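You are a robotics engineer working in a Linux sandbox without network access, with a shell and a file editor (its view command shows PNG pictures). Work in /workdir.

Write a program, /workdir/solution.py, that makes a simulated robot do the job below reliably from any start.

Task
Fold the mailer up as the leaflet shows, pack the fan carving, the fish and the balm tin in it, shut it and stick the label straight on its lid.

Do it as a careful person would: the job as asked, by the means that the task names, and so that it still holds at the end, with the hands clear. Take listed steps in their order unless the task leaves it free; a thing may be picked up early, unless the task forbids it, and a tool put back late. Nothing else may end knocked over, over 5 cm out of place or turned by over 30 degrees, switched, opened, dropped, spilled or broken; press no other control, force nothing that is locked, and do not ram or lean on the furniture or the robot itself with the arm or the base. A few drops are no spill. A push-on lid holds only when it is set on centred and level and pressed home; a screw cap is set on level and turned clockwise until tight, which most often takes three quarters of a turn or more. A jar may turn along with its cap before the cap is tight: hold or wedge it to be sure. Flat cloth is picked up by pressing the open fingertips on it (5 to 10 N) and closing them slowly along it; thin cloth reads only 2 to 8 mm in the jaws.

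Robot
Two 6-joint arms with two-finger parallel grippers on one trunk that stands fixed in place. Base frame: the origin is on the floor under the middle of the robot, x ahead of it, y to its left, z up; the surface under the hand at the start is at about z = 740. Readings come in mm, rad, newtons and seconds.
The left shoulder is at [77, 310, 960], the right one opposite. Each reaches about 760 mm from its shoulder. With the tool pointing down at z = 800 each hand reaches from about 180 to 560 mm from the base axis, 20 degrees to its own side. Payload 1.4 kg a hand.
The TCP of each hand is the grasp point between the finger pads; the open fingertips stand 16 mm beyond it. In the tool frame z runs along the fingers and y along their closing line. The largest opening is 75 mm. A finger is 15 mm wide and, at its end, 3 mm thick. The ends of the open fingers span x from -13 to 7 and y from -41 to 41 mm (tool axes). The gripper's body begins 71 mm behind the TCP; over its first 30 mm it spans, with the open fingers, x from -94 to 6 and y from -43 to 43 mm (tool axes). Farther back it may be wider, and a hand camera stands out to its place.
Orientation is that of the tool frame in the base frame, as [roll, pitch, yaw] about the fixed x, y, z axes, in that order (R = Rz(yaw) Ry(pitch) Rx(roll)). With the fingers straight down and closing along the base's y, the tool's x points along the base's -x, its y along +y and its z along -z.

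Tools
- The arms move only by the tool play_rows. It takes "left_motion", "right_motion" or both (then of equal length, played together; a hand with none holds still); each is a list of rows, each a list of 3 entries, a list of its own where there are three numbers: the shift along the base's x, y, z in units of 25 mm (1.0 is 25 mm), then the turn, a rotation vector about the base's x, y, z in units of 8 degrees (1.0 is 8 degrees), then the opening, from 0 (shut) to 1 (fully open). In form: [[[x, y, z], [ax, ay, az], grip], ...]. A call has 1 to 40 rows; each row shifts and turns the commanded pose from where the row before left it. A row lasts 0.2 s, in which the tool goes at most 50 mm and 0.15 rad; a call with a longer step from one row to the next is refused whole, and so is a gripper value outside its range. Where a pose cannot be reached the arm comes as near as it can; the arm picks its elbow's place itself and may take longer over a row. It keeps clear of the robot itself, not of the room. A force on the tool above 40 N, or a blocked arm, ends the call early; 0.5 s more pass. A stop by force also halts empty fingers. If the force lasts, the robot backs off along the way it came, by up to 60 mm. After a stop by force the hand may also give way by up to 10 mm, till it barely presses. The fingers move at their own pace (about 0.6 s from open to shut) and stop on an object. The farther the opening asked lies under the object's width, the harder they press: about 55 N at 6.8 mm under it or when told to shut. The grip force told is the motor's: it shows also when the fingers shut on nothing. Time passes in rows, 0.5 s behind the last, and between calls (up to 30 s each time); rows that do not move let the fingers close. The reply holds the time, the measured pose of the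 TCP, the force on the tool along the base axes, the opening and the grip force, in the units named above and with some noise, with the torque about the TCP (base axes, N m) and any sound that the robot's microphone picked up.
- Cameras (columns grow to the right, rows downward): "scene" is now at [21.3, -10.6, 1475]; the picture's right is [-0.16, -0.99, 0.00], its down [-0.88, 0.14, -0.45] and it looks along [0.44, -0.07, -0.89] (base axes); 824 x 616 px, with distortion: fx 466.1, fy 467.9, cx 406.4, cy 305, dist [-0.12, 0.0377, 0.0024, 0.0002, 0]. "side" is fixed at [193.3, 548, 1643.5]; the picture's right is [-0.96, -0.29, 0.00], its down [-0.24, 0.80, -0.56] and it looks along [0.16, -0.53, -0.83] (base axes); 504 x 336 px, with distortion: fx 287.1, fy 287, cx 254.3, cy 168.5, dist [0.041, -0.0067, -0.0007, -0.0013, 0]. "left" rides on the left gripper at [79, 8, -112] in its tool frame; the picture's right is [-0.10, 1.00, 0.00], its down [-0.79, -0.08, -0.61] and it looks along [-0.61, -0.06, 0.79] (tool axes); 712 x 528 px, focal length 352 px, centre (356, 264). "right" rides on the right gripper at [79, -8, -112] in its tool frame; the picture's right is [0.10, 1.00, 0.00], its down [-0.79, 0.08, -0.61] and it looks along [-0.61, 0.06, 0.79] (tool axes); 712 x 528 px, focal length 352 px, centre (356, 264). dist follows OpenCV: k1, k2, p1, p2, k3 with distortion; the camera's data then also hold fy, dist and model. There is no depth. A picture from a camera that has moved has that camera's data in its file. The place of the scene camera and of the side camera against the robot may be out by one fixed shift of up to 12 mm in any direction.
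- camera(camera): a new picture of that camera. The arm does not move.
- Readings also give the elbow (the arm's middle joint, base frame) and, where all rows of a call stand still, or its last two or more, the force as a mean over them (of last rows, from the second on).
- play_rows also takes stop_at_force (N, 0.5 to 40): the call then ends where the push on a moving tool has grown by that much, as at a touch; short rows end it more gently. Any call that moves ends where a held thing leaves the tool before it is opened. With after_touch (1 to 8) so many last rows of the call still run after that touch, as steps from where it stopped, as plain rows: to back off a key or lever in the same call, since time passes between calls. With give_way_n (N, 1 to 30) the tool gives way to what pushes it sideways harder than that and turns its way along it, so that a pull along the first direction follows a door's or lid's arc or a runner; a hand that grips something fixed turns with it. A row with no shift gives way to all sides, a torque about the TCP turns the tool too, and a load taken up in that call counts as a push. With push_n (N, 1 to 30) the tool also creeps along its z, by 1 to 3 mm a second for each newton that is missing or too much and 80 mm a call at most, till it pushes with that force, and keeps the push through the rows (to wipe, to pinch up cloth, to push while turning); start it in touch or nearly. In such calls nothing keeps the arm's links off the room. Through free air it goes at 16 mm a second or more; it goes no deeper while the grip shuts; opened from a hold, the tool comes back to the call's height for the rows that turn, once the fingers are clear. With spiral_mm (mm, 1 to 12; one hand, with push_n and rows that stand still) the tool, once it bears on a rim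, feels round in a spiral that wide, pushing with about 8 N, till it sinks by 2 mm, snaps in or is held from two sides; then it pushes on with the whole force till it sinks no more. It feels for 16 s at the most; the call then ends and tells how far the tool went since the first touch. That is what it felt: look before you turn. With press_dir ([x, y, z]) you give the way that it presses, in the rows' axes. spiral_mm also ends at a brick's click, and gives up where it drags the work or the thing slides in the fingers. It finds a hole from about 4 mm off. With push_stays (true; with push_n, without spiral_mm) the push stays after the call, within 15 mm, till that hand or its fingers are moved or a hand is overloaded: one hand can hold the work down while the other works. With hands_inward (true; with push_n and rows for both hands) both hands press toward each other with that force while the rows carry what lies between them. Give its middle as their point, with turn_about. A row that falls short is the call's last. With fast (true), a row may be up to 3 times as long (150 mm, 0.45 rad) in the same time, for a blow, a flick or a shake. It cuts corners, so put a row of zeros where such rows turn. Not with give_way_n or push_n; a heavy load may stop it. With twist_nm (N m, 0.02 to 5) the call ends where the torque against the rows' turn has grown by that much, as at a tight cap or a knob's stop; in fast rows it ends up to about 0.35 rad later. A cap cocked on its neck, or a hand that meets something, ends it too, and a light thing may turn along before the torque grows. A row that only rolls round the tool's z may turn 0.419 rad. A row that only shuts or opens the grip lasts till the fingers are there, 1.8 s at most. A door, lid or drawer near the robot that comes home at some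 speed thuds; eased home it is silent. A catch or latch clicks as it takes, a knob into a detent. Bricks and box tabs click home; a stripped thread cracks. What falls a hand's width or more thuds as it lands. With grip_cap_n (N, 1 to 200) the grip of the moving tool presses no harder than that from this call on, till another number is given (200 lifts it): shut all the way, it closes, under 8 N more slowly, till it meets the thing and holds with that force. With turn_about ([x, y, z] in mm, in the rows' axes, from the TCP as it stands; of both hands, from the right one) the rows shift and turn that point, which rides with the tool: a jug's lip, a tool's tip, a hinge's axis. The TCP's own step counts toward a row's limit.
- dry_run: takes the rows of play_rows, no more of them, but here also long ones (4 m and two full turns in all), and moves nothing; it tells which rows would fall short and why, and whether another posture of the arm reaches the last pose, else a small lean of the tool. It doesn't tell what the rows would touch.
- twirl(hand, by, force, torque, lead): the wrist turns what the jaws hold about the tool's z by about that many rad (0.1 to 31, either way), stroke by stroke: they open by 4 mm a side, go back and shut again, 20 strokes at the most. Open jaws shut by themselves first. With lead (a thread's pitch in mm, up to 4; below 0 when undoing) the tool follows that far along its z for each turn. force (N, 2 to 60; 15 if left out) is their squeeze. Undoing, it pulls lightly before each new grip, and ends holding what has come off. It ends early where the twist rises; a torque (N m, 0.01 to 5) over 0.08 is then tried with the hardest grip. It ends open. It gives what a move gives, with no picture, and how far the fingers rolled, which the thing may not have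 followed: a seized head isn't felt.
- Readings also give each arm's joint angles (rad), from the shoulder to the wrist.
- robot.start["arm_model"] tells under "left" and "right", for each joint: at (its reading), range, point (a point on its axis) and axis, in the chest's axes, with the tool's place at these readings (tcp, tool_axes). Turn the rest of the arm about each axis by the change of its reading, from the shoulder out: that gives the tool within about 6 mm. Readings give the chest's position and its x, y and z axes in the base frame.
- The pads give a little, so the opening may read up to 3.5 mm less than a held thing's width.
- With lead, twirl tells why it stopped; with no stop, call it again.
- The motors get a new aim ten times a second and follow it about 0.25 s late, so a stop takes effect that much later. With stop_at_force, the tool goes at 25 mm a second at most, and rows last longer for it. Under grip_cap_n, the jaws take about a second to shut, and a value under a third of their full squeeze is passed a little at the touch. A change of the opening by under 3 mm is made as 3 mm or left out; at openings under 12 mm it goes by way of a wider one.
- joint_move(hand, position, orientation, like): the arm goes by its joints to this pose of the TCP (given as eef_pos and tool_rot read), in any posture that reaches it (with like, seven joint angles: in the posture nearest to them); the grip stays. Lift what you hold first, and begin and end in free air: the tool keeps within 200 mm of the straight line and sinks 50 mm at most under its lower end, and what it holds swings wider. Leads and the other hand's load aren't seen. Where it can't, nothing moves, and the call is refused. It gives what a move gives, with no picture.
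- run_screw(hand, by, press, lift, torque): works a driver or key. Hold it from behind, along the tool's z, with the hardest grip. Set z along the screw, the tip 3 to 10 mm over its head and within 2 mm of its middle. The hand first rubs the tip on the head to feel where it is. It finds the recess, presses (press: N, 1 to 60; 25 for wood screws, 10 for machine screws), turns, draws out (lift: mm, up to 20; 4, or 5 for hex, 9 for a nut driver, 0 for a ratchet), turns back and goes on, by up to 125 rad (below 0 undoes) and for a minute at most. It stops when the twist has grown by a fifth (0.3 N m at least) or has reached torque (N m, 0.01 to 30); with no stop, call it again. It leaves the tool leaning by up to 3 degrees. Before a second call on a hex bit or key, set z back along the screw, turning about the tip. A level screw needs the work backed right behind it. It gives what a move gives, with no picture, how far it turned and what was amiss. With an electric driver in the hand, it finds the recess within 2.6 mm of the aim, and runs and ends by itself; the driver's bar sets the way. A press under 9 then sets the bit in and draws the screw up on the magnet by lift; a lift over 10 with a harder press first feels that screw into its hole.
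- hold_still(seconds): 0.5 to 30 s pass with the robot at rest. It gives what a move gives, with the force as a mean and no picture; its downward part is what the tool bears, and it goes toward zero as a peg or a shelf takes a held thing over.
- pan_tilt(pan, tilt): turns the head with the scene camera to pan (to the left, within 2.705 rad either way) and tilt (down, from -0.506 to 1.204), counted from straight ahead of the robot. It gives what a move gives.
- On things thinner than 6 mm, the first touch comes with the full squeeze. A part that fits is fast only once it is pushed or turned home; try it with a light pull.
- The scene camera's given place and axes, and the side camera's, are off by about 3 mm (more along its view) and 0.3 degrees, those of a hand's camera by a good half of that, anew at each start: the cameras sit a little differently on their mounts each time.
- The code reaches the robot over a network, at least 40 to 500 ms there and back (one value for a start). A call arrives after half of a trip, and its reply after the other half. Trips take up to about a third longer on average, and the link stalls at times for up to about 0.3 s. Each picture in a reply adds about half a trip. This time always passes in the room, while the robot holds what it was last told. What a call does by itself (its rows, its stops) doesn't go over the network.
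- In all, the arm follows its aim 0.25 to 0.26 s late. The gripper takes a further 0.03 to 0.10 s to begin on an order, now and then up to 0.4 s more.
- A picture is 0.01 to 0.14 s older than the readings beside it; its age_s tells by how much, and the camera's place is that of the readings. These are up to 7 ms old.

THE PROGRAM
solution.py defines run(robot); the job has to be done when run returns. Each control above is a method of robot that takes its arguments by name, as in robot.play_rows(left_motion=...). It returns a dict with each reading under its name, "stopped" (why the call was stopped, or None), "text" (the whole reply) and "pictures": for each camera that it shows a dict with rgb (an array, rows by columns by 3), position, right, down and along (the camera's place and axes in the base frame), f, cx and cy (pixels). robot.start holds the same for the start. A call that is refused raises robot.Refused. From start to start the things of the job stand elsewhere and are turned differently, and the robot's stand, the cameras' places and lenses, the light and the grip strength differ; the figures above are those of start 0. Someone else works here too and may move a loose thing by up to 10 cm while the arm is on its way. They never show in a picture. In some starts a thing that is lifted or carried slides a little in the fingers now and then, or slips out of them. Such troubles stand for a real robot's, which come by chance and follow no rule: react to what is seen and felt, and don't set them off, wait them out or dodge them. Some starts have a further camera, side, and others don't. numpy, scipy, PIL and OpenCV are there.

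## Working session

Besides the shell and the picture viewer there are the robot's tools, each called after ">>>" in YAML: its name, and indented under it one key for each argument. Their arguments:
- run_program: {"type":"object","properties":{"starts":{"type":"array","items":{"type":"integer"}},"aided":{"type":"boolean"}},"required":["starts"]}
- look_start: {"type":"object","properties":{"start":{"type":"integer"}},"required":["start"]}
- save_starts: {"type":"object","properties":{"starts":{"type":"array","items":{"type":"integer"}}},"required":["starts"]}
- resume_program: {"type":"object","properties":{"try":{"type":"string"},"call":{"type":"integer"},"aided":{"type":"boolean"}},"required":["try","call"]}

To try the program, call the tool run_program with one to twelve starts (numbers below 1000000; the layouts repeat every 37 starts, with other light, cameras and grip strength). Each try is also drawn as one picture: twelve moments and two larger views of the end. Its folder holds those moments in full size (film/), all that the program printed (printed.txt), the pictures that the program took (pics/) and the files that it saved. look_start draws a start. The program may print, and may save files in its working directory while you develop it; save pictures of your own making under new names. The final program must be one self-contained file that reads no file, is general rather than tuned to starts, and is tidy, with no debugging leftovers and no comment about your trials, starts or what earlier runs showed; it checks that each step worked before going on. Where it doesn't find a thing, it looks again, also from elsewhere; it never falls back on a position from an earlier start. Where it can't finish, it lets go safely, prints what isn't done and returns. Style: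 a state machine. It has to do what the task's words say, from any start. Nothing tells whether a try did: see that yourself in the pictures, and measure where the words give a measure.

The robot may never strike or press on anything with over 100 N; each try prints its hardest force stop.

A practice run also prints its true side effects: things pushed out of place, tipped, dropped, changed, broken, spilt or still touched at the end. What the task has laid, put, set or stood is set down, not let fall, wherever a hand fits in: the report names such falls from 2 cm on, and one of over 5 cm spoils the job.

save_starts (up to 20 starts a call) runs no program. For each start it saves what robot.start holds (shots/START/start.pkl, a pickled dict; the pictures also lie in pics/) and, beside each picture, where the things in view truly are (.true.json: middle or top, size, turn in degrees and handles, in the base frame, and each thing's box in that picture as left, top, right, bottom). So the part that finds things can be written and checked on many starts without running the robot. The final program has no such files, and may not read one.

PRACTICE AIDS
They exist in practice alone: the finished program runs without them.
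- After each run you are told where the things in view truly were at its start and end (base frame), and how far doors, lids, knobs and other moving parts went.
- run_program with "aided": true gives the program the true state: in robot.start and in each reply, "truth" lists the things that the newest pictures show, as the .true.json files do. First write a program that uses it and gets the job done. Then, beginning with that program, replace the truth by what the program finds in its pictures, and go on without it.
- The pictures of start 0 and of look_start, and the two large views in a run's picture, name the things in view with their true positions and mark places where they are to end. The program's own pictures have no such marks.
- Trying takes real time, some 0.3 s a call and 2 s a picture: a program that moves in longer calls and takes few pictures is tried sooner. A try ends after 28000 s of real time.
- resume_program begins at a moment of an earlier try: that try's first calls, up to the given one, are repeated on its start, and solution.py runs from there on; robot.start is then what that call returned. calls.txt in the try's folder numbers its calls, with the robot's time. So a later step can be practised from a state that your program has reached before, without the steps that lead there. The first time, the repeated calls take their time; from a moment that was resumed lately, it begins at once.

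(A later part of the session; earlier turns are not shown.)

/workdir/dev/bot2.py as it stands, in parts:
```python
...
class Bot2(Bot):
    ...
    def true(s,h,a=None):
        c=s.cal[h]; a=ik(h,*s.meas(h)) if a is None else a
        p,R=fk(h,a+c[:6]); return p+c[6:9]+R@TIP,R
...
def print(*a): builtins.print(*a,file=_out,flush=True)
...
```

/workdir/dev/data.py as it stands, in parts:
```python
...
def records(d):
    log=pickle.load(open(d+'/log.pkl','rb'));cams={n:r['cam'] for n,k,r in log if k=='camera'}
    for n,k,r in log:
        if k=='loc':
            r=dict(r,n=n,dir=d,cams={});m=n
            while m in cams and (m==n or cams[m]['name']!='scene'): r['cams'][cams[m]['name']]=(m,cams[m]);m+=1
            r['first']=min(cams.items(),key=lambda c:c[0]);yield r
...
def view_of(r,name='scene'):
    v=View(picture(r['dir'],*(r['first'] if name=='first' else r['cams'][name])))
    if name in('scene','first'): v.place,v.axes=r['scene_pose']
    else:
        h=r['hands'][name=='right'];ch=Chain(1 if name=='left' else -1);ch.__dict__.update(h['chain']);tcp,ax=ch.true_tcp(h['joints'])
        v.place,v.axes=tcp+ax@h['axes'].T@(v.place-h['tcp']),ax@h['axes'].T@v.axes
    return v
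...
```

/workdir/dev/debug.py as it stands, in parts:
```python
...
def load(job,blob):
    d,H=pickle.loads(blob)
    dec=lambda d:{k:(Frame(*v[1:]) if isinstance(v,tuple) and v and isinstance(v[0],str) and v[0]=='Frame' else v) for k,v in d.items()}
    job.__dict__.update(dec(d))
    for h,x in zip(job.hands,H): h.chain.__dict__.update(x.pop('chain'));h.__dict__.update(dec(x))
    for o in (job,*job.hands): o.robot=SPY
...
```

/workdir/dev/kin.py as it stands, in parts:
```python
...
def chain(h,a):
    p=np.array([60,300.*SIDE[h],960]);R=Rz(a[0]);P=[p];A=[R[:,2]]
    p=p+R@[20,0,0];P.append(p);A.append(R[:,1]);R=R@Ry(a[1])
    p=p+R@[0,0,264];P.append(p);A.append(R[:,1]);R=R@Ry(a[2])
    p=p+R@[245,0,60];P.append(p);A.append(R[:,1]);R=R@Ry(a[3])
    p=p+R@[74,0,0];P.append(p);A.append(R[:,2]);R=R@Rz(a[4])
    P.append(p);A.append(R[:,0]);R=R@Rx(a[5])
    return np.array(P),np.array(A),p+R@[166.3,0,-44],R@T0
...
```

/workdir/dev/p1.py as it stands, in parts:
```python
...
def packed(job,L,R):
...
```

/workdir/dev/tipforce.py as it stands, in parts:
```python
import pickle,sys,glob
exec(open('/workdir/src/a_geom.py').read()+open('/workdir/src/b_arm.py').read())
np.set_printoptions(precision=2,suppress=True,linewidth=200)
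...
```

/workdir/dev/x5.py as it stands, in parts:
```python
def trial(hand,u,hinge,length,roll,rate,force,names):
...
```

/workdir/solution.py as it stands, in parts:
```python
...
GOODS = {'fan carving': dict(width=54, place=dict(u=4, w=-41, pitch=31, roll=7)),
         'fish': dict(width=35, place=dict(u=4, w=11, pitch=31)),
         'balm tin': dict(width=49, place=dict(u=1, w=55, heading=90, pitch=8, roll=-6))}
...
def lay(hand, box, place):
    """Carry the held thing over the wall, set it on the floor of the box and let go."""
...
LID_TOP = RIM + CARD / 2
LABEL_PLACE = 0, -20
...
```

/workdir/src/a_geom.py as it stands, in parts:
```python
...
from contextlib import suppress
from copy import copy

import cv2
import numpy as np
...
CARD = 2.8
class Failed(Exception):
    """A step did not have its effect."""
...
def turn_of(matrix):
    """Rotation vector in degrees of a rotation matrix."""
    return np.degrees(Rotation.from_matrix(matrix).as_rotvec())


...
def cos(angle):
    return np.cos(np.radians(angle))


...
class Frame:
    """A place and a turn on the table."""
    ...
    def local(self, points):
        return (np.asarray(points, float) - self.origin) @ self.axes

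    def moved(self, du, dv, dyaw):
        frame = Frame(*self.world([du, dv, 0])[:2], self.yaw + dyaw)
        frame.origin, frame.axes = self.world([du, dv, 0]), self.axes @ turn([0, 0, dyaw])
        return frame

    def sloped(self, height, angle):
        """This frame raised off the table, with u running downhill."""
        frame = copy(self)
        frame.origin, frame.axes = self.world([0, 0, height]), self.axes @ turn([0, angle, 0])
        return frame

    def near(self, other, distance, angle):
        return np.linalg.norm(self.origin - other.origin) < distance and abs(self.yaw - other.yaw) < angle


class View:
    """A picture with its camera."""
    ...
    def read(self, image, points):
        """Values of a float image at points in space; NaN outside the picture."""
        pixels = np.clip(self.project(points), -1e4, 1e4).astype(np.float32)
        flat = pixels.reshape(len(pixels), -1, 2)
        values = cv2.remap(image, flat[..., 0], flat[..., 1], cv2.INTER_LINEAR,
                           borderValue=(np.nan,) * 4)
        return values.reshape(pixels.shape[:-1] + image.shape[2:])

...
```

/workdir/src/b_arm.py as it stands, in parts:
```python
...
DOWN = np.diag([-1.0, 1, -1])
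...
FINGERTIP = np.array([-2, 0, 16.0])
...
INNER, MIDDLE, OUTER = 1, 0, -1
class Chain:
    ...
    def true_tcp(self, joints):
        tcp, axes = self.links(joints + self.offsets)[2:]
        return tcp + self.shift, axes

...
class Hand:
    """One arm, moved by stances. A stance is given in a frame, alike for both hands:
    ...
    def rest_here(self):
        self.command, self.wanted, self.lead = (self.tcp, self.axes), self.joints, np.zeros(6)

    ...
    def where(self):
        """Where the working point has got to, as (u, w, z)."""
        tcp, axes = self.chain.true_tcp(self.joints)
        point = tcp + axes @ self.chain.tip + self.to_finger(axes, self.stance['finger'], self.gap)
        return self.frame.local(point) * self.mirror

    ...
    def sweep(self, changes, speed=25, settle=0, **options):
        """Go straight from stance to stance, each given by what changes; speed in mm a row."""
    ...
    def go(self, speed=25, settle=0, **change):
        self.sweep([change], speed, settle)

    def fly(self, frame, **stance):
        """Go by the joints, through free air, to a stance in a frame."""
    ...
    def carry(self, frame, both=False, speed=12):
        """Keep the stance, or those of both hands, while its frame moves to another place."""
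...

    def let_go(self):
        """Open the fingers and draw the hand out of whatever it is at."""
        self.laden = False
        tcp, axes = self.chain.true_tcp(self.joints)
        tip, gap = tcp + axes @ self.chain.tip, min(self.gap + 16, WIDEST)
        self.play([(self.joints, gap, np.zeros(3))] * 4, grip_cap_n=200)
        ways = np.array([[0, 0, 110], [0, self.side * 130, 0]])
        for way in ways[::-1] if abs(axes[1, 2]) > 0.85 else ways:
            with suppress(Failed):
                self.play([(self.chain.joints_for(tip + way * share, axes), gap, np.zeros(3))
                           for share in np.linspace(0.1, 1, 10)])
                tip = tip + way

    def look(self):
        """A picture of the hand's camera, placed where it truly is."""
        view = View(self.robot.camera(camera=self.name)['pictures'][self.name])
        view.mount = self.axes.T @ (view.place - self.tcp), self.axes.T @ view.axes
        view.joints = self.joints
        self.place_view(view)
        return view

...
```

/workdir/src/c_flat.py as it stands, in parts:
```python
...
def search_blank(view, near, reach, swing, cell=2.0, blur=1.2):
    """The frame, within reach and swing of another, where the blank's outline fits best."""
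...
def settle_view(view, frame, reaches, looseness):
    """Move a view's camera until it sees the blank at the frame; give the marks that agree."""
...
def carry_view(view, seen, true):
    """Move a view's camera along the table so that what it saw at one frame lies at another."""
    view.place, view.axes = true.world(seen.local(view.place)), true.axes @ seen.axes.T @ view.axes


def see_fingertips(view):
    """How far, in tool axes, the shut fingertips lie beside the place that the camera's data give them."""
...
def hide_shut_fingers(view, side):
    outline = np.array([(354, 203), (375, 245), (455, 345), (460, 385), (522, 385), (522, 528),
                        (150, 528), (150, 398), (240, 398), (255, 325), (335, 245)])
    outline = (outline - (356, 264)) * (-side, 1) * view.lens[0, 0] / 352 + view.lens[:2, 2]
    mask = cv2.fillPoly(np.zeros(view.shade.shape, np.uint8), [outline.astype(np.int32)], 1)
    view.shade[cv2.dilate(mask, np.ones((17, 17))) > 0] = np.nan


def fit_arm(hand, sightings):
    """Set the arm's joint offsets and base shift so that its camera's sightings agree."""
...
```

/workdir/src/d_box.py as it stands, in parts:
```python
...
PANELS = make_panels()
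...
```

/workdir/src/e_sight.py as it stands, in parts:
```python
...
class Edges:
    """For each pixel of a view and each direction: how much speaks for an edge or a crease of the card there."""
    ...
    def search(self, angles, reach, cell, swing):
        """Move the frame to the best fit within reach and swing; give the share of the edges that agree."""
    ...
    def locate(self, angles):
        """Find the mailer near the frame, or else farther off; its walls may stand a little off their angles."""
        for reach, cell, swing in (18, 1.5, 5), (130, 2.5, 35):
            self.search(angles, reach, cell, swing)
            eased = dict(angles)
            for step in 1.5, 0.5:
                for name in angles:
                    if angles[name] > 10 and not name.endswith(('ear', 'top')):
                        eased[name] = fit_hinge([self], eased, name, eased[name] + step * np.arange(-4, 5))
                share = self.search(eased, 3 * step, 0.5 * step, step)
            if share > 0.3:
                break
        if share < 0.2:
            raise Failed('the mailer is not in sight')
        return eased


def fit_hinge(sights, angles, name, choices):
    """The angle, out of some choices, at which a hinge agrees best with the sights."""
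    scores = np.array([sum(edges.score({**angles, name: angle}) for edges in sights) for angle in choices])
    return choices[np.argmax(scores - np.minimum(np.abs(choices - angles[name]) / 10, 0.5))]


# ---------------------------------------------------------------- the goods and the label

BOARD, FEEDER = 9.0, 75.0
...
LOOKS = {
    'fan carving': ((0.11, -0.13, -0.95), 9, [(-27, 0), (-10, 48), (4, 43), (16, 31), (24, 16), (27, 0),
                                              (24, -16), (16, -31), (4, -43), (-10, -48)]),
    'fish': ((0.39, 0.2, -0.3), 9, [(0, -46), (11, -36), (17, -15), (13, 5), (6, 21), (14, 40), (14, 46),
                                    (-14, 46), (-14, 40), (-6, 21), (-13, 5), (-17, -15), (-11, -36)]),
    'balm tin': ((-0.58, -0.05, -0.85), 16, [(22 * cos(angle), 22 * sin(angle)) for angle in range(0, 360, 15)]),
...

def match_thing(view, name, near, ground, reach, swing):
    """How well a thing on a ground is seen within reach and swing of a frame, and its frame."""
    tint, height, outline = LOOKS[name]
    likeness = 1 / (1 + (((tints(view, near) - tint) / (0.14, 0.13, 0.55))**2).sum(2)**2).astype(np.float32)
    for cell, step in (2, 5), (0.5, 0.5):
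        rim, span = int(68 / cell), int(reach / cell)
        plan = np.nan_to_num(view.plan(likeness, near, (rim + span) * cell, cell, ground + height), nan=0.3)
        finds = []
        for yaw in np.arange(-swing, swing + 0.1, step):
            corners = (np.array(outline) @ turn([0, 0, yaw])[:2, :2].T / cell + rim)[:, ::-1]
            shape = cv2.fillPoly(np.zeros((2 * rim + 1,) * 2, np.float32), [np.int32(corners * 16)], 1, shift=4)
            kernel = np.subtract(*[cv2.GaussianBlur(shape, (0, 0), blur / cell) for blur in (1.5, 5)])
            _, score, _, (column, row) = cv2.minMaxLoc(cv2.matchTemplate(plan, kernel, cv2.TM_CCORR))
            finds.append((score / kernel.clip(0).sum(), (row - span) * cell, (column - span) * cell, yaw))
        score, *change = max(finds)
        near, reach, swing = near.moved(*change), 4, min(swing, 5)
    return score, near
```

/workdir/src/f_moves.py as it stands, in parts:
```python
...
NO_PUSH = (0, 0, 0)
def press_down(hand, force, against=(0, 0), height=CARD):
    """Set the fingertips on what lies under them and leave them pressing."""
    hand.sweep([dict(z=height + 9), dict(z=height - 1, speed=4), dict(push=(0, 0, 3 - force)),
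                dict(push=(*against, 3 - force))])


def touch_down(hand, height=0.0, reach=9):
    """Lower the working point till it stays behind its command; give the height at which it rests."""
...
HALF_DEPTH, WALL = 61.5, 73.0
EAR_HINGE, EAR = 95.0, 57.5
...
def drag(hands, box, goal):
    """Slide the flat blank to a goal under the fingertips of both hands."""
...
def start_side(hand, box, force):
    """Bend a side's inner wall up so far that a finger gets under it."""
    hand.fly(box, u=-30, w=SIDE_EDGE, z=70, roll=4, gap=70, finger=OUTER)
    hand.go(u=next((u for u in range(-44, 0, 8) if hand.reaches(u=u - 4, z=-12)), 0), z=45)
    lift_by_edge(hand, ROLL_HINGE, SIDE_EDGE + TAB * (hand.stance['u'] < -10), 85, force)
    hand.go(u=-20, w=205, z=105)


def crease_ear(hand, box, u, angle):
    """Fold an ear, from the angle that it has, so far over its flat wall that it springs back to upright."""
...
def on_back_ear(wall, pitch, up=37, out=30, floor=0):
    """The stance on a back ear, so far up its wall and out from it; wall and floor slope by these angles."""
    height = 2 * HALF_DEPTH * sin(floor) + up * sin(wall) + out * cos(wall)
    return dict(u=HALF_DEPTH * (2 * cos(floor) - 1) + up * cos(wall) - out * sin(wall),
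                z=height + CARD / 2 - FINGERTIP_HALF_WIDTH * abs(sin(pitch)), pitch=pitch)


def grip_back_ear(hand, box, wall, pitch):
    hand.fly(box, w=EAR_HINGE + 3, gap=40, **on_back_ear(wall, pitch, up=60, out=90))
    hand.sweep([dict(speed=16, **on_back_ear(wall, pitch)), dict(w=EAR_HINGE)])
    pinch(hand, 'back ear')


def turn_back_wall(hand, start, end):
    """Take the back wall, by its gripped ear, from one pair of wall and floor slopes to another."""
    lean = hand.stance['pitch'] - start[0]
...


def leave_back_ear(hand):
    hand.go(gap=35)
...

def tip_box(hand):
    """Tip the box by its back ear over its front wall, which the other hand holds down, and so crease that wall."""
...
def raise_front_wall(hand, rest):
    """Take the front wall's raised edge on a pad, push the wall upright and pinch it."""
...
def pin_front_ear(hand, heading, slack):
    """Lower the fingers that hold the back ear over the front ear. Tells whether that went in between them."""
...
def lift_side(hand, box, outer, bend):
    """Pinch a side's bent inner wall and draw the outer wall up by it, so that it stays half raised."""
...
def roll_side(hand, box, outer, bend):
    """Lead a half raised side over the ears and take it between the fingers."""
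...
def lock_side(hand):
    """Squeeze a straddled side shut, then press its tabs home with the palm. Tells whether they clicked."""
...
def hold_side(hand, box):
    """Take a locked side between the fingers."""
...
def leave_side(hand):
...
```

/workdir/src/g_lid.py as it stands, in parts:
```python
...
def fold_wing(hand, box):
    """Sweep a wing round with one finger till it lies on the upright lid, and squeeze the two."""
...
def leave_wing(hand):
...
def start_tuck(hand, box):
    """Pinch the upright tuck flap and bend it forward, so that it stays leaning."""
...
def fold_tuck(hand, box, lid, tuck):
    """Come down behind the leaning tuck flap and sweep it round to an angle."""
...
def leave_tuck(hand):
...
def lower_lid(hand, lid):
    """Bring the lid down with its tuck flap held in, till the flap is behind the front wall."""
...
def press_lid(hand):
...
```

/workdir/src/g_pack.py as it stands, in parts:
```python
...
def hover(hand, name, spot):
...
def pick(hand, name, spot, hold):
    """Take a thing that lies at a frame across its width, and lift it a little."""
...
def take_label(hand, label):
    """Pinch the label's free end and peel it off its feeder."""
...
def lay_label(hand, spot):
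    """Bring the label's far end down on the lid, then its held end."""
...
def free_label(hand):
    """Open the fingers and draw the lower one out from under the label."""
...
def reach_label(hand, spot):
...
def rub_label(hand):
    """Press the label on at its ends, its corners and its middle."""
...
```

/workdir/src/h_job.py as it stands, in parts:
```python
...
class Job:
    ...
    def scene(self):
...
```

```bash
cd /workdir && ls shots/0 shots/0/pics; head -c 600 shots/0/truth.json; echo; head -c 300 shots/3/truth.json; python3 - <<'EOF'
import json,glob
for i in range(37):
    t=json.load(open(glob.glob(f'/workdir/shots/{i}/pics/*scene.true.json')[0]));t=t if isinstance(t,list) else t['things'];t={x['name']:x for x in t}
    print(i,[(n[:4],*map(int,t[n]['centre'][:2]),int(t[n]['yaw'])) for n in('mailer','fan carving','fish','label') if n in t],[(n[:8],*[int(x) for x in v['centre'][:2]]) for n,v in t.items() if not any(k in n for k in('mailer','fan','fish','tin','label'))])
EOF
```

```text
shots/0:
pics
start.pkl
truth.json

shots/0/pics:
000_left.json
000_left.png
000_left.true.json
000_right.json
000_right.png
000_right.true.json
000_scene.json
000_scene.png
000_scene.true.json
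000_side.json
000_side.png
000_side.true.json
{"mailer": {"name": "mailer", "centre": [294.0, -123.0, 741.0], "size": [196.0, 123.0, 3.0], "yaw": -89.0, "tilt": 0, "foot_top_z": [740.0, 743.0]}, "fan carving": {"name": "fan carving", "centre": [550.0, 215.0, 757.0], "size": [97.0, 54.0, 16.0], "yaw": -90.0, "tilt": 0, "foot_top_z": [749.0, 765.0]}, "mailer inside": {"name": "mailer inside", "top": [298.0, -123.0, 743.0], "size": [152.0, 96.0], "yaw": -89.0}, "fish": {"name": "fish", "centre": [470.0, 216.0, 757.0], "size": [92.0, 35.0, 17.0], "yaw": -90.0, "tilt": 0, "foot_top_z": [749.0, 766.0], "box": [147, 296, 195, 320]}, "balm tin": 
{"mailer": {"name": "mailer", "centre": [340.0, -166.0, 741.0], "size": [196.0, 123.0, 3.0], "yaw": -89.0, "tilt": 0, "foot_top_z": [740.0, 743.0]}, "fan carving": {"name": "fan carving", "centre": [553.0, 155.0, 757.0], "size": [97.0, 54.0, 16.0], "yaw": -93.0, "tilt": 0, "foot_top_z": [749.0, 765.0 [('mail', 294, -123, -89), ('fan ', 550, 215, -90), ('fish', 470, 216, -90), ('labe', 463, -449, -93)] [('yellow d', 308, 366)]
1 [('mail', 426, -71, -103), ('fan ', 613, 255, -94), ('fish', 533, 262, -94), ('labe', 514, -388, -91)] [('yellow d', 358, 416)]
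2 [('mail', 390, -20, -90), ('fan ', 597, 307, -94), ('fish', 517, 313, -94), ('labe', 508, -334, -96)] [('yellow d', 358, 466)]
3 [('mail', 340, -166, -89), ('fan ', 553, 155, -93), ('fish', 473, 160, -93), ('labe', 462, -485, -90)] [('yellow d', 308, 316)]
4 [('mail', 306, -20, -93), ('fan ', 553, 314, -91), ('fish', 473, 316, -91), ('labe', 463, -332, -88)] [('yellow d', 308, 466)]
5 [('mail', 320, -18, -88), ('fan ', 500, 315, -90), ('fish', 420, 316, -90), ('labe', 413, -333, -88)] [('order bo', 420, 315)]
6 [('mail', 355, -20, -101), ('fan ', 554, 316, -89), ('fish', 474, 316, -89), ('labe', 463, -350, -87)] [('yellow d', 308, 466), ('blue dus', 533, 474)]
7 [('mail', 359, -23, -100), ('fan ', 543, 319, -90), ('fish', 463, 321, -90), ('labe', 458, -317, -86)] [('order bo', 463, 320), ('yellow d', 308, 466)]
8 [('mail', 290, -20, -90), ('fan ', 503, 315, -90), ('fish', 423, 316, -90), ('labe', 409, -338, -89)] []
9 [('mail', 360, -19, -109), ('fan ', 546, 307, -94), ('fish', 466, 313, -94), ('labe', 458, -336, -91)] [('order bo', 466, 312)]
10 [('mail', 351, -17, -112), ('fan ', 574, 319, -90), ('fish', 494, 320, -90), ('labe', 460, -306, -95)] [('yellow d', 308, 466)]
11 [('mail', 323, -17, -86), ('fan ', 498, 306, -95), ('fish', 419, 314, -95), ('labe', 414, -325, -92)] [('yellow d', 258, 466)]
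12 [('mail', 424, -69, -104), ('fan ', 600, 265, -90), ('fish', 520, 266, -90), ('labe', 512, -383, -96)] [('yellow d', 358, 416), ('blue dus', 583, 424), ('order bo', 520, 265)]
13 [('mail', 376, -68, -93), ('fan ', 598, 264, -91), ('fish', 518, 266, -91), ('labe', 512, -362, -92)] [('yellow d', 358, 416)]
14 [('mail', 281, -20, -86), ('fan ', 524, 304, -94), ('fish', 445, 310, -94), ('labe', 411, -349, -86)] [('order bo', 445, 310)]
15 [('mail', 365, -67, -85), ('fan ', 550, 265, -90), ('fish', 470, 266, -90), ('labe', 465, -369, -75)] [('order bo', 470, 265)]
16 [('mail', 290, -20, -90), ('fan ', 500, 315, -90), ('fish', 420, 316, -90), ('labe', 414, -314, -84)] []
17 [('mail', 350, -71, -56), ('fan ', 609, 252, -95), ('fish', 529, 260, -95), ('labe', 509, -395, -85)] [('yellow d', 358, 416)]
18 [('mail', 376, -73, -101), ('fan ', 620, 252, -93), ('fish', 540, 257, -93), ('labe', 512, -385, -90)] [('yellow d', 358, 416), ('blue dus', 584, 424), ('order bo', 540, 256)]
19 [('mail', 247, 30, -69), ('fan ', 523, 326, -103), ('fish', 446, 345, -103), ('labe', 411, -269, -77)] [('order bo', 445, 344)]
20 [('mail', 320, -172, -90), ('fan ', 550, 165, -90), ('fish', 470, 166, -90), ('labe', 463, -490, -98)] [('yellow d', 308, 316)]
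21 [('mail', 262, -21, -114), ('fan ', 500, 315, -90), ('fish', 420, 316, -90), ('labe', 410, -343, -93)] []
22 [('mail', 362, 27, -96), ('fan ', 614, 365, -91), ('fish', 534, 368, -91), ('labe', 513, -291, -97)] [('yellow d', 358, 516)]
23 [('mail', 305, -23, -93), ('fan ', 521, 282, -100), ('fish', 442, 296, -100), ('labe', 410, -311, -89)] [('order bo', 442, 295)]
24 [('mail', 291, -20, -90), ('fan ', 500, 315, -90), ('fish', 420, 316, -90), ('labe', 412, -336, -88)] [('order bo', 420, 315)]
25 [('mail', 291, -23, -86), ('fan ', 550, 315, -90), ('fish', 470, 316, -90), ('labe', 461, -345, -86)] [('yellow d', 308, 466)]
26 [('mail', 409, -119, -100), ('fan ', 625, 217, -90), ('fish', 545, 218, -90), ('labe', 510, -450, -90)] [('yellow d', 358, 366)]
27 [('mail', 354, 30, -94), ('fan ', 541, 354, -94), ('fish', 461, 360, -94), ('labe', 464, -274, -87)] []
28 [('mail', 341, -122, -86), ('fan ', 563, 209, -92), ('fish', 483, 213, -92), ('labe', 462, -435, -90)] [('yellow d', 308, 366)]
29 [('mail', 324, -167, -91), ('fan ', 550, 165, -90), ('fish', 470, 166, -90), ('labe', 462, -485, -90)] [('yellow d', 308, 316)]
30 [('mail', 265, -17, -91), ('fan ', 500, 315, -90), ('fish', 420, 316, -90), ('labe', 412, -335, -90)] [('order bo', 420, 315)]
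31 [('mail', 352, -120, -100), ('fan ', 600, 215, -90), ('fish', 520, 216, -90), ('labe', 510, -446, -95)] [('yellow d', 358, 366)]
32 [('mail', 345, -69, -76), ('fan ', 537, 268, -89), ('fish', 457, 268, -89), ('labe', 463, -379, -90)] [('yellow d', 308, 416)]
33 [('mail', 353, -117, -98), ('fan ', 550, 215, -90), ('fish', 470, 216, -90), ('labe', 463, -435, -78)] [('yellow d', 308, 366)]
34 [('mail', 360, -72, -72), ('fan ', 588, 267, -89), ('fish', 508, 266, -89), ('labe', 508, -385, -92)] [('yellow d', 358, 416)]
35 [('mail', 357, -70, -85), ('fan ', 550, 265, -90), ('fish', 470, 266, -90), ('labe', 462, -391, -88)] [('order bo', 470, 265)]
36 [('mail', 410, -69, -90), ('fan ', 613, 253, -94), ('fish', 533, 259, -94), ('labe', 510, -395, -90)] [('yellow d', 358, 416)]
```

```bash
cd /workdir && python3 - <<'EOF'
import re
s=open('src/b_arm.py').read()
a=s.index('    def let_go(self):');b=s.index('    def look(self):')
s=s[:a]+'''    def take_stance(self):
        """Make the pose that the hand has got to its stance."""
        self.rest_here()
        angles = Rotation.from_matrix(self.chain.true_tcp(self.joints)[1] @ DOWN).as_euler('ZXY', degrees=True)
        heading, roll, pitch = -angles * [self.side, self.side, 1]
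        self.frame, self.stance = Frame(), dict(self.PLAIN, heading=heading, roll=roll, pitch=pitch, gap=self.gap)
        self.stance.update(zip('uwz', self.where()))

'''+s[b:]
open('src/b_arm.py','w').write(s)
s=open('src/e_sight.py').read()
a=s.index('def fit_hinge(');b=s.index('# ---------------------------------------------------------------- the goods')
s=s[:a]+'''def fit_hinges(sights, angles, choices):
    """The angles of some hinges, out of the choices for each, that agree best with the sights."""
    def merit(trial):
        change = sum(abs(angle - angles[name]) for name, angle in trial.items())
        return sum(edges.score({**angles, **trial}) for edges in sights) - min(change / 10, 0.5)

    return max((dict(zip(choices, values)) for values in product(*choices.values())), key=merit)


'''+s[b:]
s=s.replace("eased[name] = fit_hinge([self], eased, name, eased[name] + step * np.arange(-4, 5))","eased.update(fit_hinges([self], eased, {name: eased[name] + step * np.arange(-4, 5)}))")
s=s.replace('''def match_thing(view, name, near, ground, reach, swing):
    """How well a thing on a ground is seen within reach and swing of a frame, and its frame."""
    tint, height, outline = LOOKS[name]
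''','''def match_thing(view, name, near, ground, reach, swing):
    """How well a thing on a ground is seen within reach and swing of a frame, and its frame."""
    tint, height, outline = LOOKS[name]
    swing = 0 if name == 'balm tin' else swing
''')
s+='''

def see_thing(view, name, near, ground, reach, swing):
    """The frame of a thing, or None where it is not seen."""
    score, frame = match_thing(view, name, near, ground, reach, swing)
    return frame if score > (0.45 if name == 'label' else 0.22) else None
'''
open('src/e_sight.py','w').write(s)
s=open('src/a_geom.py').read()
s=s.replace("from copy import copy\n","from copy import copy\nfrom itertools import product\n")
open('src/a_geom.py','w').write(s)
EOF
cat > src/h_job.py <<'EOF'


# ---------------------------------------------------------------- what the robot knows of the work

SURVEY = [dict(u=10, w=60, z=130, heading=20, pitch=-10), dict(u=20, w=110, z=110, heading=85),
          dict(u=10, w=70, z=70, heading=100, roll=-20), dict(u=30, w=120, z=80, heading=65, pitch=20),
          dict(u=20, w=110, z=90, heading=40, roll=25), dict(u=10, w=90, z=80, roll=35),
          dict(u=30, w=50, z=70, pitch=15), dict(u=10, w=0, z=70, heading=-30, roll=-10, pitch=-15)]
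# For each kind of hinge: the least angle that will do once it is creased, the usual one, and the largest.
CREASED = {'inner': (22, 30, 180), 'ear': (78, 90, 120), 'front': (19, 28, 92), 'back': (0, 41, 92),
           'outer': (19, 30, 92), 'tuck': (55, 68, 110), 'wing': (85, 95, 135), 'lid': (86, 90, 92)}


class Bench:
    """The two hands, and the mailer's place and folds as last seen."""

    def __init__(self, robot):
        self.robot = robot
        self.left, self.right = self.hands = [Hand(robot, name, robot.start) for name in ('left', 'right')]
        self.left.other, self.right.other = self.right, self.left
        self.box = self.lane = self.scene_pose = None
        self.folds = dict.fromkeys(PANELS, 0.0)

    def park(self):
        for hand in self.hands:
            hand.park()

    def scene(self):
        view = View(self.robot.camera(camera='scene')['pictures']['scene'])
        if self.scene_pose:
            view.place, view.axes = self.scene_pose
        return view

    def locate_blank(self):
        view = self.scene()
        rough = search_blank(view, self.box, 130, 40, cell=3.0)
        if len(settle_view(view, rough, (8, 4, 3), [30, 30, 0, 0, 0, 5])[0]) < 80:
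            raise Failed('the blank is not in sight')
        place, axes = self.scene_pose
        back = axes @ view.axes.T
        self.box = Frame(*(place + back @ (rough.origin - view.place))[:2], rough.yaw + turn_of(back)[2])

    def survey(self, hand):
        """Learn an arm's errors from its camera's pictures of the blank."""
        sightings, misses, before = [], [], self.box
        for stance in SURVEY:
            hand.fly(Frame(np.clip(self.box.x, 310, 380), self.box.y), **stance)
            view = hand.look()
            hide_shut_fingers(view, hand.side)
            carry_view(view, search_blank(view, self.box, 60, 12, blur=2), self.box)
            if len(settle_view(view, self.box, (15, 8, 4, 3), [30, 30, 30, 8, 8, 8])[0]) > 40:
                sightings.append((view, view.place, view.axes))
                misses = fit_arm(hand, sightings)
        if sum(miss < 5 for miss in misses) < 5:
            raise Failed(f'the {hand.name} hand\'s pictures of the blank do not agree')
        hand.chain.tip = FINGERTIP + np.median([see_fingertips(view) for view, _, _ in sightings], 0)
        hand.fly(self.box, u=0, w=80, z=50, gap=8)
        hand.chain.tip[2] += touch_down(hand, CARD) - CARD + 0.5
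        hand.sweep([dict(z=20), dict(z=160, w=100)])
        hand.park()
        self.locate_blank()
        if not self.box.near(before, 2, 1):
            raise Failed('the blank has moved')

    def locate(self, *hands):
        """Find the mailer anew; the stances of the given hands, which are at it, go along. Gives the sight of it."""
        edges = Edges(self.scene(), self.box)
        edges.locate(self.folds)
        self.box = edges.frame
        for hand in hands:
            if not hand.frame.near(self.box, 25, 10):
                raise Failed('the mailer has moved')
            hand.frame = self.box
        return edges

    def measure(self, *groups, hand=None):
        """Find the mailer and the angles of some groups of hinges, with the help of a hand's camera if given."""
        sights = [self.locate()]
        if hand:
            sights.append(Edges(hand.look(), self.box, 3))
            sights[1].search(self.folds, 4, 0.7, 1.2)
        self.fit(sights, groups)

    def fit(self, sights, groups):
        for names in groups:
            choices = {name: np.arange(0, CREASED[name.split()[-1]][2], 1.5 * len(names)**2) for name in names}
            self.folds.update(fit_hinges(sights, self.folds, choices))

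    def creased(self, name):
        return self.folds[name] >= CREASED[name.split()[-1]][0]

    def until_creased(self, name, tries, hand=None):
        """Give out tries till a hinge is seen to stay folded far enough."""
        for attempt in tries:
            if self.creased(name):
                return
            yield attempt
            self.folds[name] = CREASED[name.split()[-1]][1]
            self.measure([name], hand=hand)
        if not self.creased(name):
            raise Failed(f'the {name} hinge does not stay folded')

    def seek(self, hand, name, ground, swing):
        """Look for a thing on a hand's side with the scene camera, then with that hand's camera."""
        region = Frame(450, self.lane + 200 * hand.side)
        spot = see_thing(self.scene(), name, region, ground, 330, swing)
        for w, heading in (330, 0), (240, 25), (400, -15):
            if spot is None:
                hand.fly(Frame(0, self.lane), u=290, w=w, z=200, heading=heading, gap=74)
                spot = see_thing(hand.look(), name, region, ground, 330, swing)
        return spot

    def slide_box(self, x, y):
        """Take the box by its left side to a place, and keep hold of it."""
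        hold_side(self.left, self.box)
        self.box = Frame(x, y)
        self.left.carry(self.box)

    def bring_box(self, x, y):
        if not self.box.near(Frame(x, y), 18, 5):
            self.slide_box(x, y)
            leave_side(self.left)
            self.locate()

    def locked(self, hand):
        return self.folds[hand.name + ' outer'] > 83

    def fold_side(self, hand):
        outer, top, inner = (f'{hand.name} {part}' for part in ('outer', 'top', 'inner'))
        for _ in range(3):
            for _ in self.until_creased(outer, range(3)):
                lift_side(hand, self.box, self.folds[outer], self.folds[inner])
            roll_side(hand, self.box, self.folds[outer], self.folds[inner])
            clicked = lock_side(hand)
            leave_side(hand)
            if not clicked:
                self.fit([Edges(self.scene(), self.box)], [[outer, inner]])
            if clicked or self.locked(hand):
                self.folds.update({outer: 90, top: 80, inner: 100})
                return
            self.locate()
        raise Failed(f'the {hand.name} side does not lock')


# ---------------------------------------------------------------- the state machine

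class Job(Bench):
    """The states of the job. Each does one step, checks it, and gives the state that follows."""

    def __init__(self, robot):
        super().__init__(robot)
        self.packed, self.labelled, self.setbacks = set(), False, 0

    def advance(self, state):
        try:
            return state()
        except (Failed, self.robot.Refused) as trouble:
            print(f'Setback in {state.__name__}: {trouble}')
            self.setbacks += 1
            return self.recover if self.setbacks < 9 else self.finish

    def find_blank(self):
        """Find the blank, and take the scene camera's sight of it as the measure of all places."""
        self.park()
        for pan, tilt in (-0.1, 1.08), (-0.4, 1.0), (0.3, 1.0):
            self.robot.pan_tilt(pan=pan, tilt=tilt)
            view = self.scene()
            self.box = search_blank(view, Frame(350, 400 * pan), 240, 60, cell=3.0)
            if len(settle_view(view, self.box, (8, 4, 3), [30, 30, 8, 0.3, 0.3, 5])[0]) > 110:
                self.scene_pose, self.lane = (view.place, view.axes), self.box.y
                return self.survey_arms
        raise Failed('the blank is not in sight')

    def survey_arms(self):
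        for hand in self.hands:
            if not hand.surveyed:
                self.survey(hand)
                hand.surveyed = True
        return self.square_blank

    def square_blank(self):
        """Lay the blank square to the robot, where both hands reach all its flaps."""
        goal = Frame(np.clip(self.box.x, 303, 345), self.lane + 5)
        for _ in range(4):
            if not self.box.near(goal, 15, 5):
                drag(self.hands, self.box, goal)
                self.box = goal
                self.locate()
        if not self.box.near(goal, 30, 10):
            raise Failed('the blank does not slide')
        return self.crease_flaps

    def crease_flaps(self):
        """Crease the inner wall and the ears of each side while the other hand holds the blank down."""
        for hand in self.right, self.left:
            holder = hand.other
            inner, front, back = (f'{hand.name} {flap}' for flap in ('inner', 'front ear', 'back ear'))
            if all(map(self.creased, (inner, front, back))):
                continue
            hand.fly(self.box, u=0, w=200, z=110)
            holder.fly(self.box, u=-15, w=48, z=90, heading=85, pitch=30, gap=74)
            press_down(holder, 20, (0, -4))
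            self.locate()
            for force in self.until_creased(inner, (15, 18, 12) * 2, hand):
                start_side(hand, self.box, force)
            for _ in self.until_creased(front, range(4), hand):
                crease_ear(hand, self.box, -84, self.folds[front])
            hand.go(u=0, w=170, z=105, pitch=0)
            holder.sweep([dict(push=NO_PUSH), dict(z=20), dict(u=45)])
            press_down(holder, 20, (0, -4))
            self.locate()
            for _ in self.until_creased(back, range(4), hand):
                crease_ear(hand, self.box, 88, self.folds[back])
            holder.sweep([dict(push=NO_PUSH), dict(z=90), dict(w=120), dict(w=180, z=130, heading=20, pitch=0)])
        return self.raise_back

    def raise_back(self):
        """Lift the back wall by its left ear, and hand it over to the right hand."""
        left, right, wall = self.left, self.right, self.folds['back']
        self.locate()
        grip_back_ear(left, self.box, wall, max(6, wall - 30))
        turn_back_wall(left, (wall, 0), (max(wall, 20), 2))
        self.box = Frame(np.clip(self.box.x, 345, 374), self.lane + 10)
        left.carry(self.box)
        turn_back_wall(left, (max(wall, 20), 2), (42, 1))
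        self.folds['back'] = 41
        self.locate()
        grip_back_ear(right, self.box, 41, 3)
        leave_back_ear(left)
        self.box = Frame(374, self.lane + 20)
        right.carry(self.box)
        return self.raise_front

    def raise_front(self):
        self.locate()
        self.left.fly(self.box, u=-102, w=60, z=100, heading=90, pitch=16, gap=30)
        for _ in self.until_creased('front', range(3), self.left):
            tip_box(self.right)
        self.right.go(push=(-2, 0, -8), speed=3, **on_back_ear(45, 7))
        self.folds['back'] = 45
        self.locate(self.left)
        raise_front_wall(self.left, self.folds['front'])
        self.folds['front'] = 88
        return self.pin_ears

    def pin_ears(self):
        """Take both right ears in the right hand, which so holds the front and the back wall upright."""
        left, right = self.left, self.right
        self.locate(right)
        right.go(push=NO_PUSH)
        turn_back_wall(right, (45, 0), (70, 0))
        self.folds['back'] = 89
        for heading, slack in (0, 4.5), (2.5, 4.5), (-2.5, 4.5), (1, 7), (-1.5, 10), (-4.5, 20), (4.5, 20):
            if pin_front_ear(right, heading, slack):
                left.go(gap=24, settle=2)
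                self.measure(['front'], hand=left)
                if self.folds['front'] > 85:
                    break
                left.go(gap=0)
            right.sweep([dict(push=NO_PUSH, **on_back_ear(88, 46)), on_back_ear(70, 32)], speed=12)
        else:
            raise Failed('the front ear does not go between the fingers')
        left.go(gap=40)
        left.sweep([dict(z=110), dict(w=150, z=130, gap=0)])
        self.measure(['front'])
        if self.folds['front'] < 80:
            raise Failed('the front wall does not stand')
        return self.lock_left_side

    def lock_left_side(self):
        self.fold_side(self.left)
        self.right.go(gap=16, push=NO_PUSH)
        self.right.sweep([dict(u=20, z=90, pitch=42), dict(u=-15, w=200, z=150, pitch=12)])
        return self.lock_right_side

    def lock_right_side(self):
        self.locate()
        self.slide_box(368, self.lane + 90)
        self.left.go(push=(0, 0, -10))
        self.locate()
        self.fold_side(self.right)
        self.right.park()
        leave_side(self.left)
        return self.pack

    def pack(self):
        self.locate()
        self.bring_box(350, max(self.lane + 20, -110))
        self.park()
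        spots = {name: self.seek(self.left, name, BOARD, 180) for name in GOODS if name not in self.packed}
        for name, spot in spots.items():
            if spot is None:
                raise Failed(f'the {name} is not in sight')
            if not self.holds(spot):
                self.fetch(name, spot)
            self.packed.add(name)
        return self.check_packing

    def holds(self, spot):
        return all(np.abs(self.box.local(spot.origin)[:2]) < (HALF_DEPTH, EAR_HINGE))

    def fetch(self, name, spot):
        """Take a thing that was seen at a frame, after a closer look, and lay it in the box."""
        for _ in range(3):
            grasp = Frame(spot.x, spot.y, (spot.yaw + 25) % 180 - 25)
            hover(self.left, name, grasp)
            seen = see_thing(self.left.look(), name, spot, BOARD, 120, 20)
            if seen is None:
                break
            if seen.near(spot, 25, 15):
                hold = GOODS[name][1] * cos(grasp.yaw - spot.yaw)
                pick(self.left, name, seen.moved(0, 0, grasp.yaw - spot.yaw), hold)
                self.locate()
                return lay(self.left, name, self.box, hold)
            spot = seen
        raise Failed(f'the {name} is not where it was')

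    def check_packing(self):
        self.park()
        view = self.locate().view
        for name in GOODS:
            spot = see_thing(view, name, self.box.moved(80, 150, 0), CARD, 330, 180)
            if spot and not self.holds(spot):
                self.packed.remove(name)
                raise Failed(f'the {name} is not in the box')
        return self.crease_lid

    def crease_lid(self):
        """Crease the tuck flap and the wings, each while the other hand holds the lid."""
        left, right = self.left, self.right
        self.bring_box(352, np.clip(self.lane + 60, -45, 20))
        wing_is_flat = self.folds['left wing'] < 15
        (hold_lid if wing_is_flat else fold_wing)(left, self.box)
        left.go(push=(-2, 0, -3))
        self.locate()
        for _ in self.until_creased('tuck', range(3)):
            if self.folds['tuck'] < 25:
                start_tuck(right, self.box)
                self.folds['tuck'] = 35
                self.locate()
            fold_tuck(right, self.box, 0, 132)
            right.go(settle=5)
            leave_tuck(right)
        fold_wing(right, self.box)
        right.go(push=(-1, 0, -5))
        if wing_is_flat:
            left.go(gap=30, push=NO_PUSH)
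            left.go(w=190, z=165)
            self.folds['right wing'] = 175
            self.locate()
            fold_wing(left, self.box)
            left.go(settle=16)
        for hand in self.hands:
            leave_wing(hand)
            self.folds[hand.name + ' wing'] = CREASED['wing'][1]
        self.measure(['left wing'], ['right wing'])
        if not (self.creased('left wing') and self.creased('right wing')):
            raise Failed('the wings do not stay folded')
        return self.shut_lid

    def shut_lid(self):
        right, lid = self.right, self.folds['lid']
        if lid < 60:
            fold_tuck(right, self.box, lid, 110)
            lower_lid(right, lid)
        else:
            right.fly(self.box, u=-10, w=5, z=170, heading=90, pitch=42, gap=70, finger=OUTER)
        press_lid(right)
        self.park()
        self.folds.update(lid=90, tuck=90)
        self.measure(['lid'])
        if not self.creased('lid'):
            raise Failed('the lid does not stay shut')
        return self.stick_label

    def stick_label(self):
        left, right = self.left, self.right
        label = self.seek(right, 'label', FEEDER, 45)
        if label is None:
            raise Failed('the label is not in sight')
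        if self.holds(label):
            reach_label(left, label)
            return self.press_label
        right.fly(label, u=-70, w=0, z=120, heading=90, roll=-55, gap=16)
        label = see_thing(right.look(), 'label', label, FEEDER, 30, 15)
        if label is None:
            raise Failed('the label is not where it was')
        take_label(right, label)
        right.fly(self.box.moved(*LABEL_PLACE), u=-15, w=0, z=165, heading=90, roll=-60)
        hanging = right.frame.moved(12, 0, 0).sloped(146, 33)
        label = see_thing(self.locate().view, 'label', hanging, 0, 20, 20)
        if label is None:
            raise Failed('the label is not in the fingers')
        spot = self.box.moved(*LABEL_PLACE)
        lay_label(right, spot.moved(0, 0, hanging.yaw - label.yaw).moved(0, -hanging.local(label.origin)[1], 0))
        reach_label(left, spot)
        free_label(right)
        right.park()
        return self.press_label

    def press_label(self):
        rub_label(self.left)
        self.park()
        label = see_thing(self.locate().view, 'label', self.box, LID_TOP, 70, 30)
        if label is None:
            raise Failed('the label is not on the lid')
        self.labelled = label.near(self.box.moved(*LABEL_PLACE), 20, 8)
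        return self.finish

    def recover(self):
        """Clear the hands, see how far the mailer is folded, and go on from there."""
        for hand in self.hands:
            if not hand.parked:
                let_go(hand)
        self.park()
        if not self.scene_pose:
            return self.find_blank
        if not self.right.surveyed:
            self.locate_blank()
            return self.survey_arms
        loose = [[hand.name + ' outer', hand.name + ' inner'] for hand in self.hands if not self.locked(hand)]
        loose += [[['lid'], ['tuck'], ['left wing'], ['right wing']], [], [['back'], ['front']]][len(loose)]
        self.fit([Edges(self.scene(), self.box)], loose)
        self.measure(*loose)
        if not self.locked(self.left):
            return self.square_blank if self.folds['back'] < 6 else self.raise_back
        if not self.locked(self.right):
            return self.lock_right_side
        if len(self.packed) < len(GOODS):
            return self.pack
        if self.folds['lid'] < 20 and not all(map(self.creased, ('tuck', 'left wing', 'right wing'))):
            return self.crease_lid
        return self.stick_label if self.creased('lid') else self.shut_lid

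    def finish(self):
        for hand in self.hands:
            if not hand.parked:
                with suppress(Failed, self.robot.Refused):
                    let_go(hand)
                    hand.park()
        steps = {'folding the mailer': all(map(self.locked, self.hands)),
                 **{f'packing the {name}': name in self.packed for name in GOODS},
                 'shutting the lid': self.creased('lid'), 'sticking the label on straight': self.labelled}
        undone = [step for step, done in steps.items() if not done]
        print('Not done: ' + ', '.join(undone) if undone else 'The mailer is packed, shut and labelled.')


def run(robot):
    job = Job(robot)
    state = job.find_blank
    while state:
        state = job.advance(state)
EOF
cat > dev/v1.py <<'EOF'
exec(open('/workdir/dev/data.py').read())
cv2.setNumThreads(1)
rng=np.random.default_rng(0);out={}
_s=Edges.search
def se(s,*a):
    r=_s(s,*a);SH.append(r);return r
Edges.search=se
def nominal(A):
    N={}
    for n,a in A.items():
        k=n.split()[-1]
        N[n]=0 if a<12 else {'ear':90,'top':80 if a>60 else 0,'inner':100 if a>85 else 30}.get(k,a+rng.uniform(-3,3))
    return N
for d in sys.argv[1:]:
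    for r in records(d):
        t=time.time();v=view_of(r);T=Frame(*r['box']);A=nominal({n:r['all'].get(n,0) for n in PANELS});SH=[]
        b=T.moved(*rng.uniform(-1,1,3)*([45,30,12] if r['tag'] in('drag','ears','pack','shut') else [10,10,3]));E=Edges(v,b)
        try: E.locate(A)
        except Failed: pass
        b=E.frame
        out.setdefault(r['tag'][:9],[]).append([*T.local(b.origin)[:2],b.yaw-T.yaw,SH[-1]*100,SH[2]*100*(len(SH)>3),time.time()-t])
for k,e in out.items():
    e=np.array(e);print('%-10s'%k,len(e),'mean',e[:,:3].mean(0),'maxabs',np.abs(e[:,:3]).max(0),'min share',e[:,3].min().round(),'far',(e[:,4]>0).sum(),e[:,4].max().round(),'t',e[:,5].max().round(1))
EOF
time python3 dev/v1.py runs/081_start{12,19,17,3}
```

```text
drag       10 mean [-0.1 -1.   0. ] maxabs [1.3 2.  0.3] min share 34.0 far 4 14.0 t 10.9
held       8 mean [ 0.4 -0.2  0. ] maxabs [1.  2.  0.3] min share 40.0 far 0 0.0 t 0.6
started 1  11 mean [ 0.3 -0.8  0. ] maxabs [1.1 2.5 0.4] min share 36.0 far 0 0.0 t 0.6
started f  8 mean [0.2 0.2 0. ] maxabs [0.7 2.  0.5] min share 36.0 far 0 0.0 t 0.6
moved      8 mean [0.7 0.  0. ] maxabs [1.3 1.8 0.5] min share 38.0 far 0 0.0 t 0.6
started b  8 mean [0.7 0.2 0.1] maxabs [1.3 1.4 0.3] min share 35.0 far 0 0.0 t 0.6
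ears       4 mean [ 0.4 -0.2 -0. ] maxabs [0.8 1.2 0.4] min share 37.0 far 4 27.0 t 10.8
relay      4 mean [0.4 0.2 0.1] maxabs [0.5 1.2 0.3] min share 38.0 far 0 0.0 t 0.6
carried    4 mean [0.6 0.  0.2] maxabs [1.2 1.4 0.3] min share 34.0 far 0 0.0 t 0.6
tilted     4 mean [0.5 0.5 0.1] maxabs [0.8 1.9 0.3] min share 36.0 far 0 0.0 t 0.6
front up   4 mean [-0.4  0.   0.1] maxabs [1.7 1.  0.2] min share 37.0 far 0 0.0 t 0.6
pin test   4 mean [-1.3 -0.7 -0. ] maxabs [3.3 1.8 0.7] min share 40.0 far 0 0.0 t 0.6
pinned     4 mean [ 0.3 -0.9  0.1] maxabs [1.3 2.  0.7] min share 42.0 far 0 0.0 t 0.6
lifted     4 mean [ 0.4 -1.5 -0.1] maxabs [3.1 2.2 0.7] min share 38.0 far 0 0.0 t 0.6
locked     3 mean [ 0.1 -1.6  0.4] maxabs [0.4 3.2 0.5] min share 42.0 far 0 0.0 t 0.7
swapped    3 mean [-1.8 -0.3  0.5] maxabs [2.3 0.8 0.8] min share 47.0 far 0 0.0 t 0.7
lifted2    3 mean [-0.6  0.   0.4] maxabs [1.4 2.1 0.8] min share 38.0 far 0 0.0 t 0.7
locked2    2 mean [-0.1 -1.7  0.3] maxabs [0.3 2.6 0.4] min share 44.0 far 0 0.0 t 0.7
pack       5 mean [-1.4 -1.8  0.5] maxabs [3.3 3.2 1.6] min share 39.0 far 4 28.0 t 8.0
over fan   2 mean [-0.5 -0.8  0.1] maxabs [2.  2.5 0.3] min share 47.0 far 0 0.0 t 0.7
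over fish  2 mean [ 2.9 -1.9  0.3] maxabs [5.8 2.4 0.4] min share 33.0 far 0 0.0 t 0.6
over balm  1 mean [-0.9 -1.  -0. ] maxabs [0.9 1.  0. ] min share 48.0 far 0 0.0 t 0.6
packed     1 mean [ 5.4 -2.4  0.1] maxabs [5.4 2.4 0.1] min share 32.0 far 0 0.0 t 0.6
placed     1 mean [-0.9 -2.   0. ] maxabs [0.9 2.  0. ] min share 46.0 far 0 0.0 t 0.6
lid held   1 mean [-0.4 -2.   0.3] maxabs [0.4 2.  0.3] min share 43.0 far 0 0.0 t 0.6
tuck star  1 mean [ 0.7 -4.3  0.6] maxabs [0.7 4.3 0.6] min share 35.0 far 0 0.0 t 0.6
tucked     1 mean [-1.7 -0.6 -0.4] maxabs [1.7 0.6 0.4] min share 40.0 far 0 0.0 t 0.6
wing       1 mean [0.2 0.5 0.1] maxabs [0.2 0.5 0.1] min share 38.0 far 0 0.0 t 0.7
wings      1 mean [-2.1 -0.8 -0.1] maxabs [2.1 0.8 0.1] min share 40.0 far 0 0.0 t 0.7
shut       1 mean [0.2 1.1 0.5] maxabs [0.2 1.1 0.5] min share 40.0 far 0 0.0 t 0.6
label      1 mean [-3.8  0.1 -0.2] maxabs [3.8 0.1 0.2] min share 40.0 far 0 0.0 t 0.7
label hel  1 mean [-112.3  114.9  -11.6] maxabs [112.3 114.9  11.6] min share 14.0 far 1 28.0 t 5.2
end        1 mean [-14.2  -1.    0.6] maxabs [14.2  1.   0.6] min share 29.0 far 1 30.0 t 5.5
real	3m10.388s
user	4m43.481s
sys	0m1.697s
```

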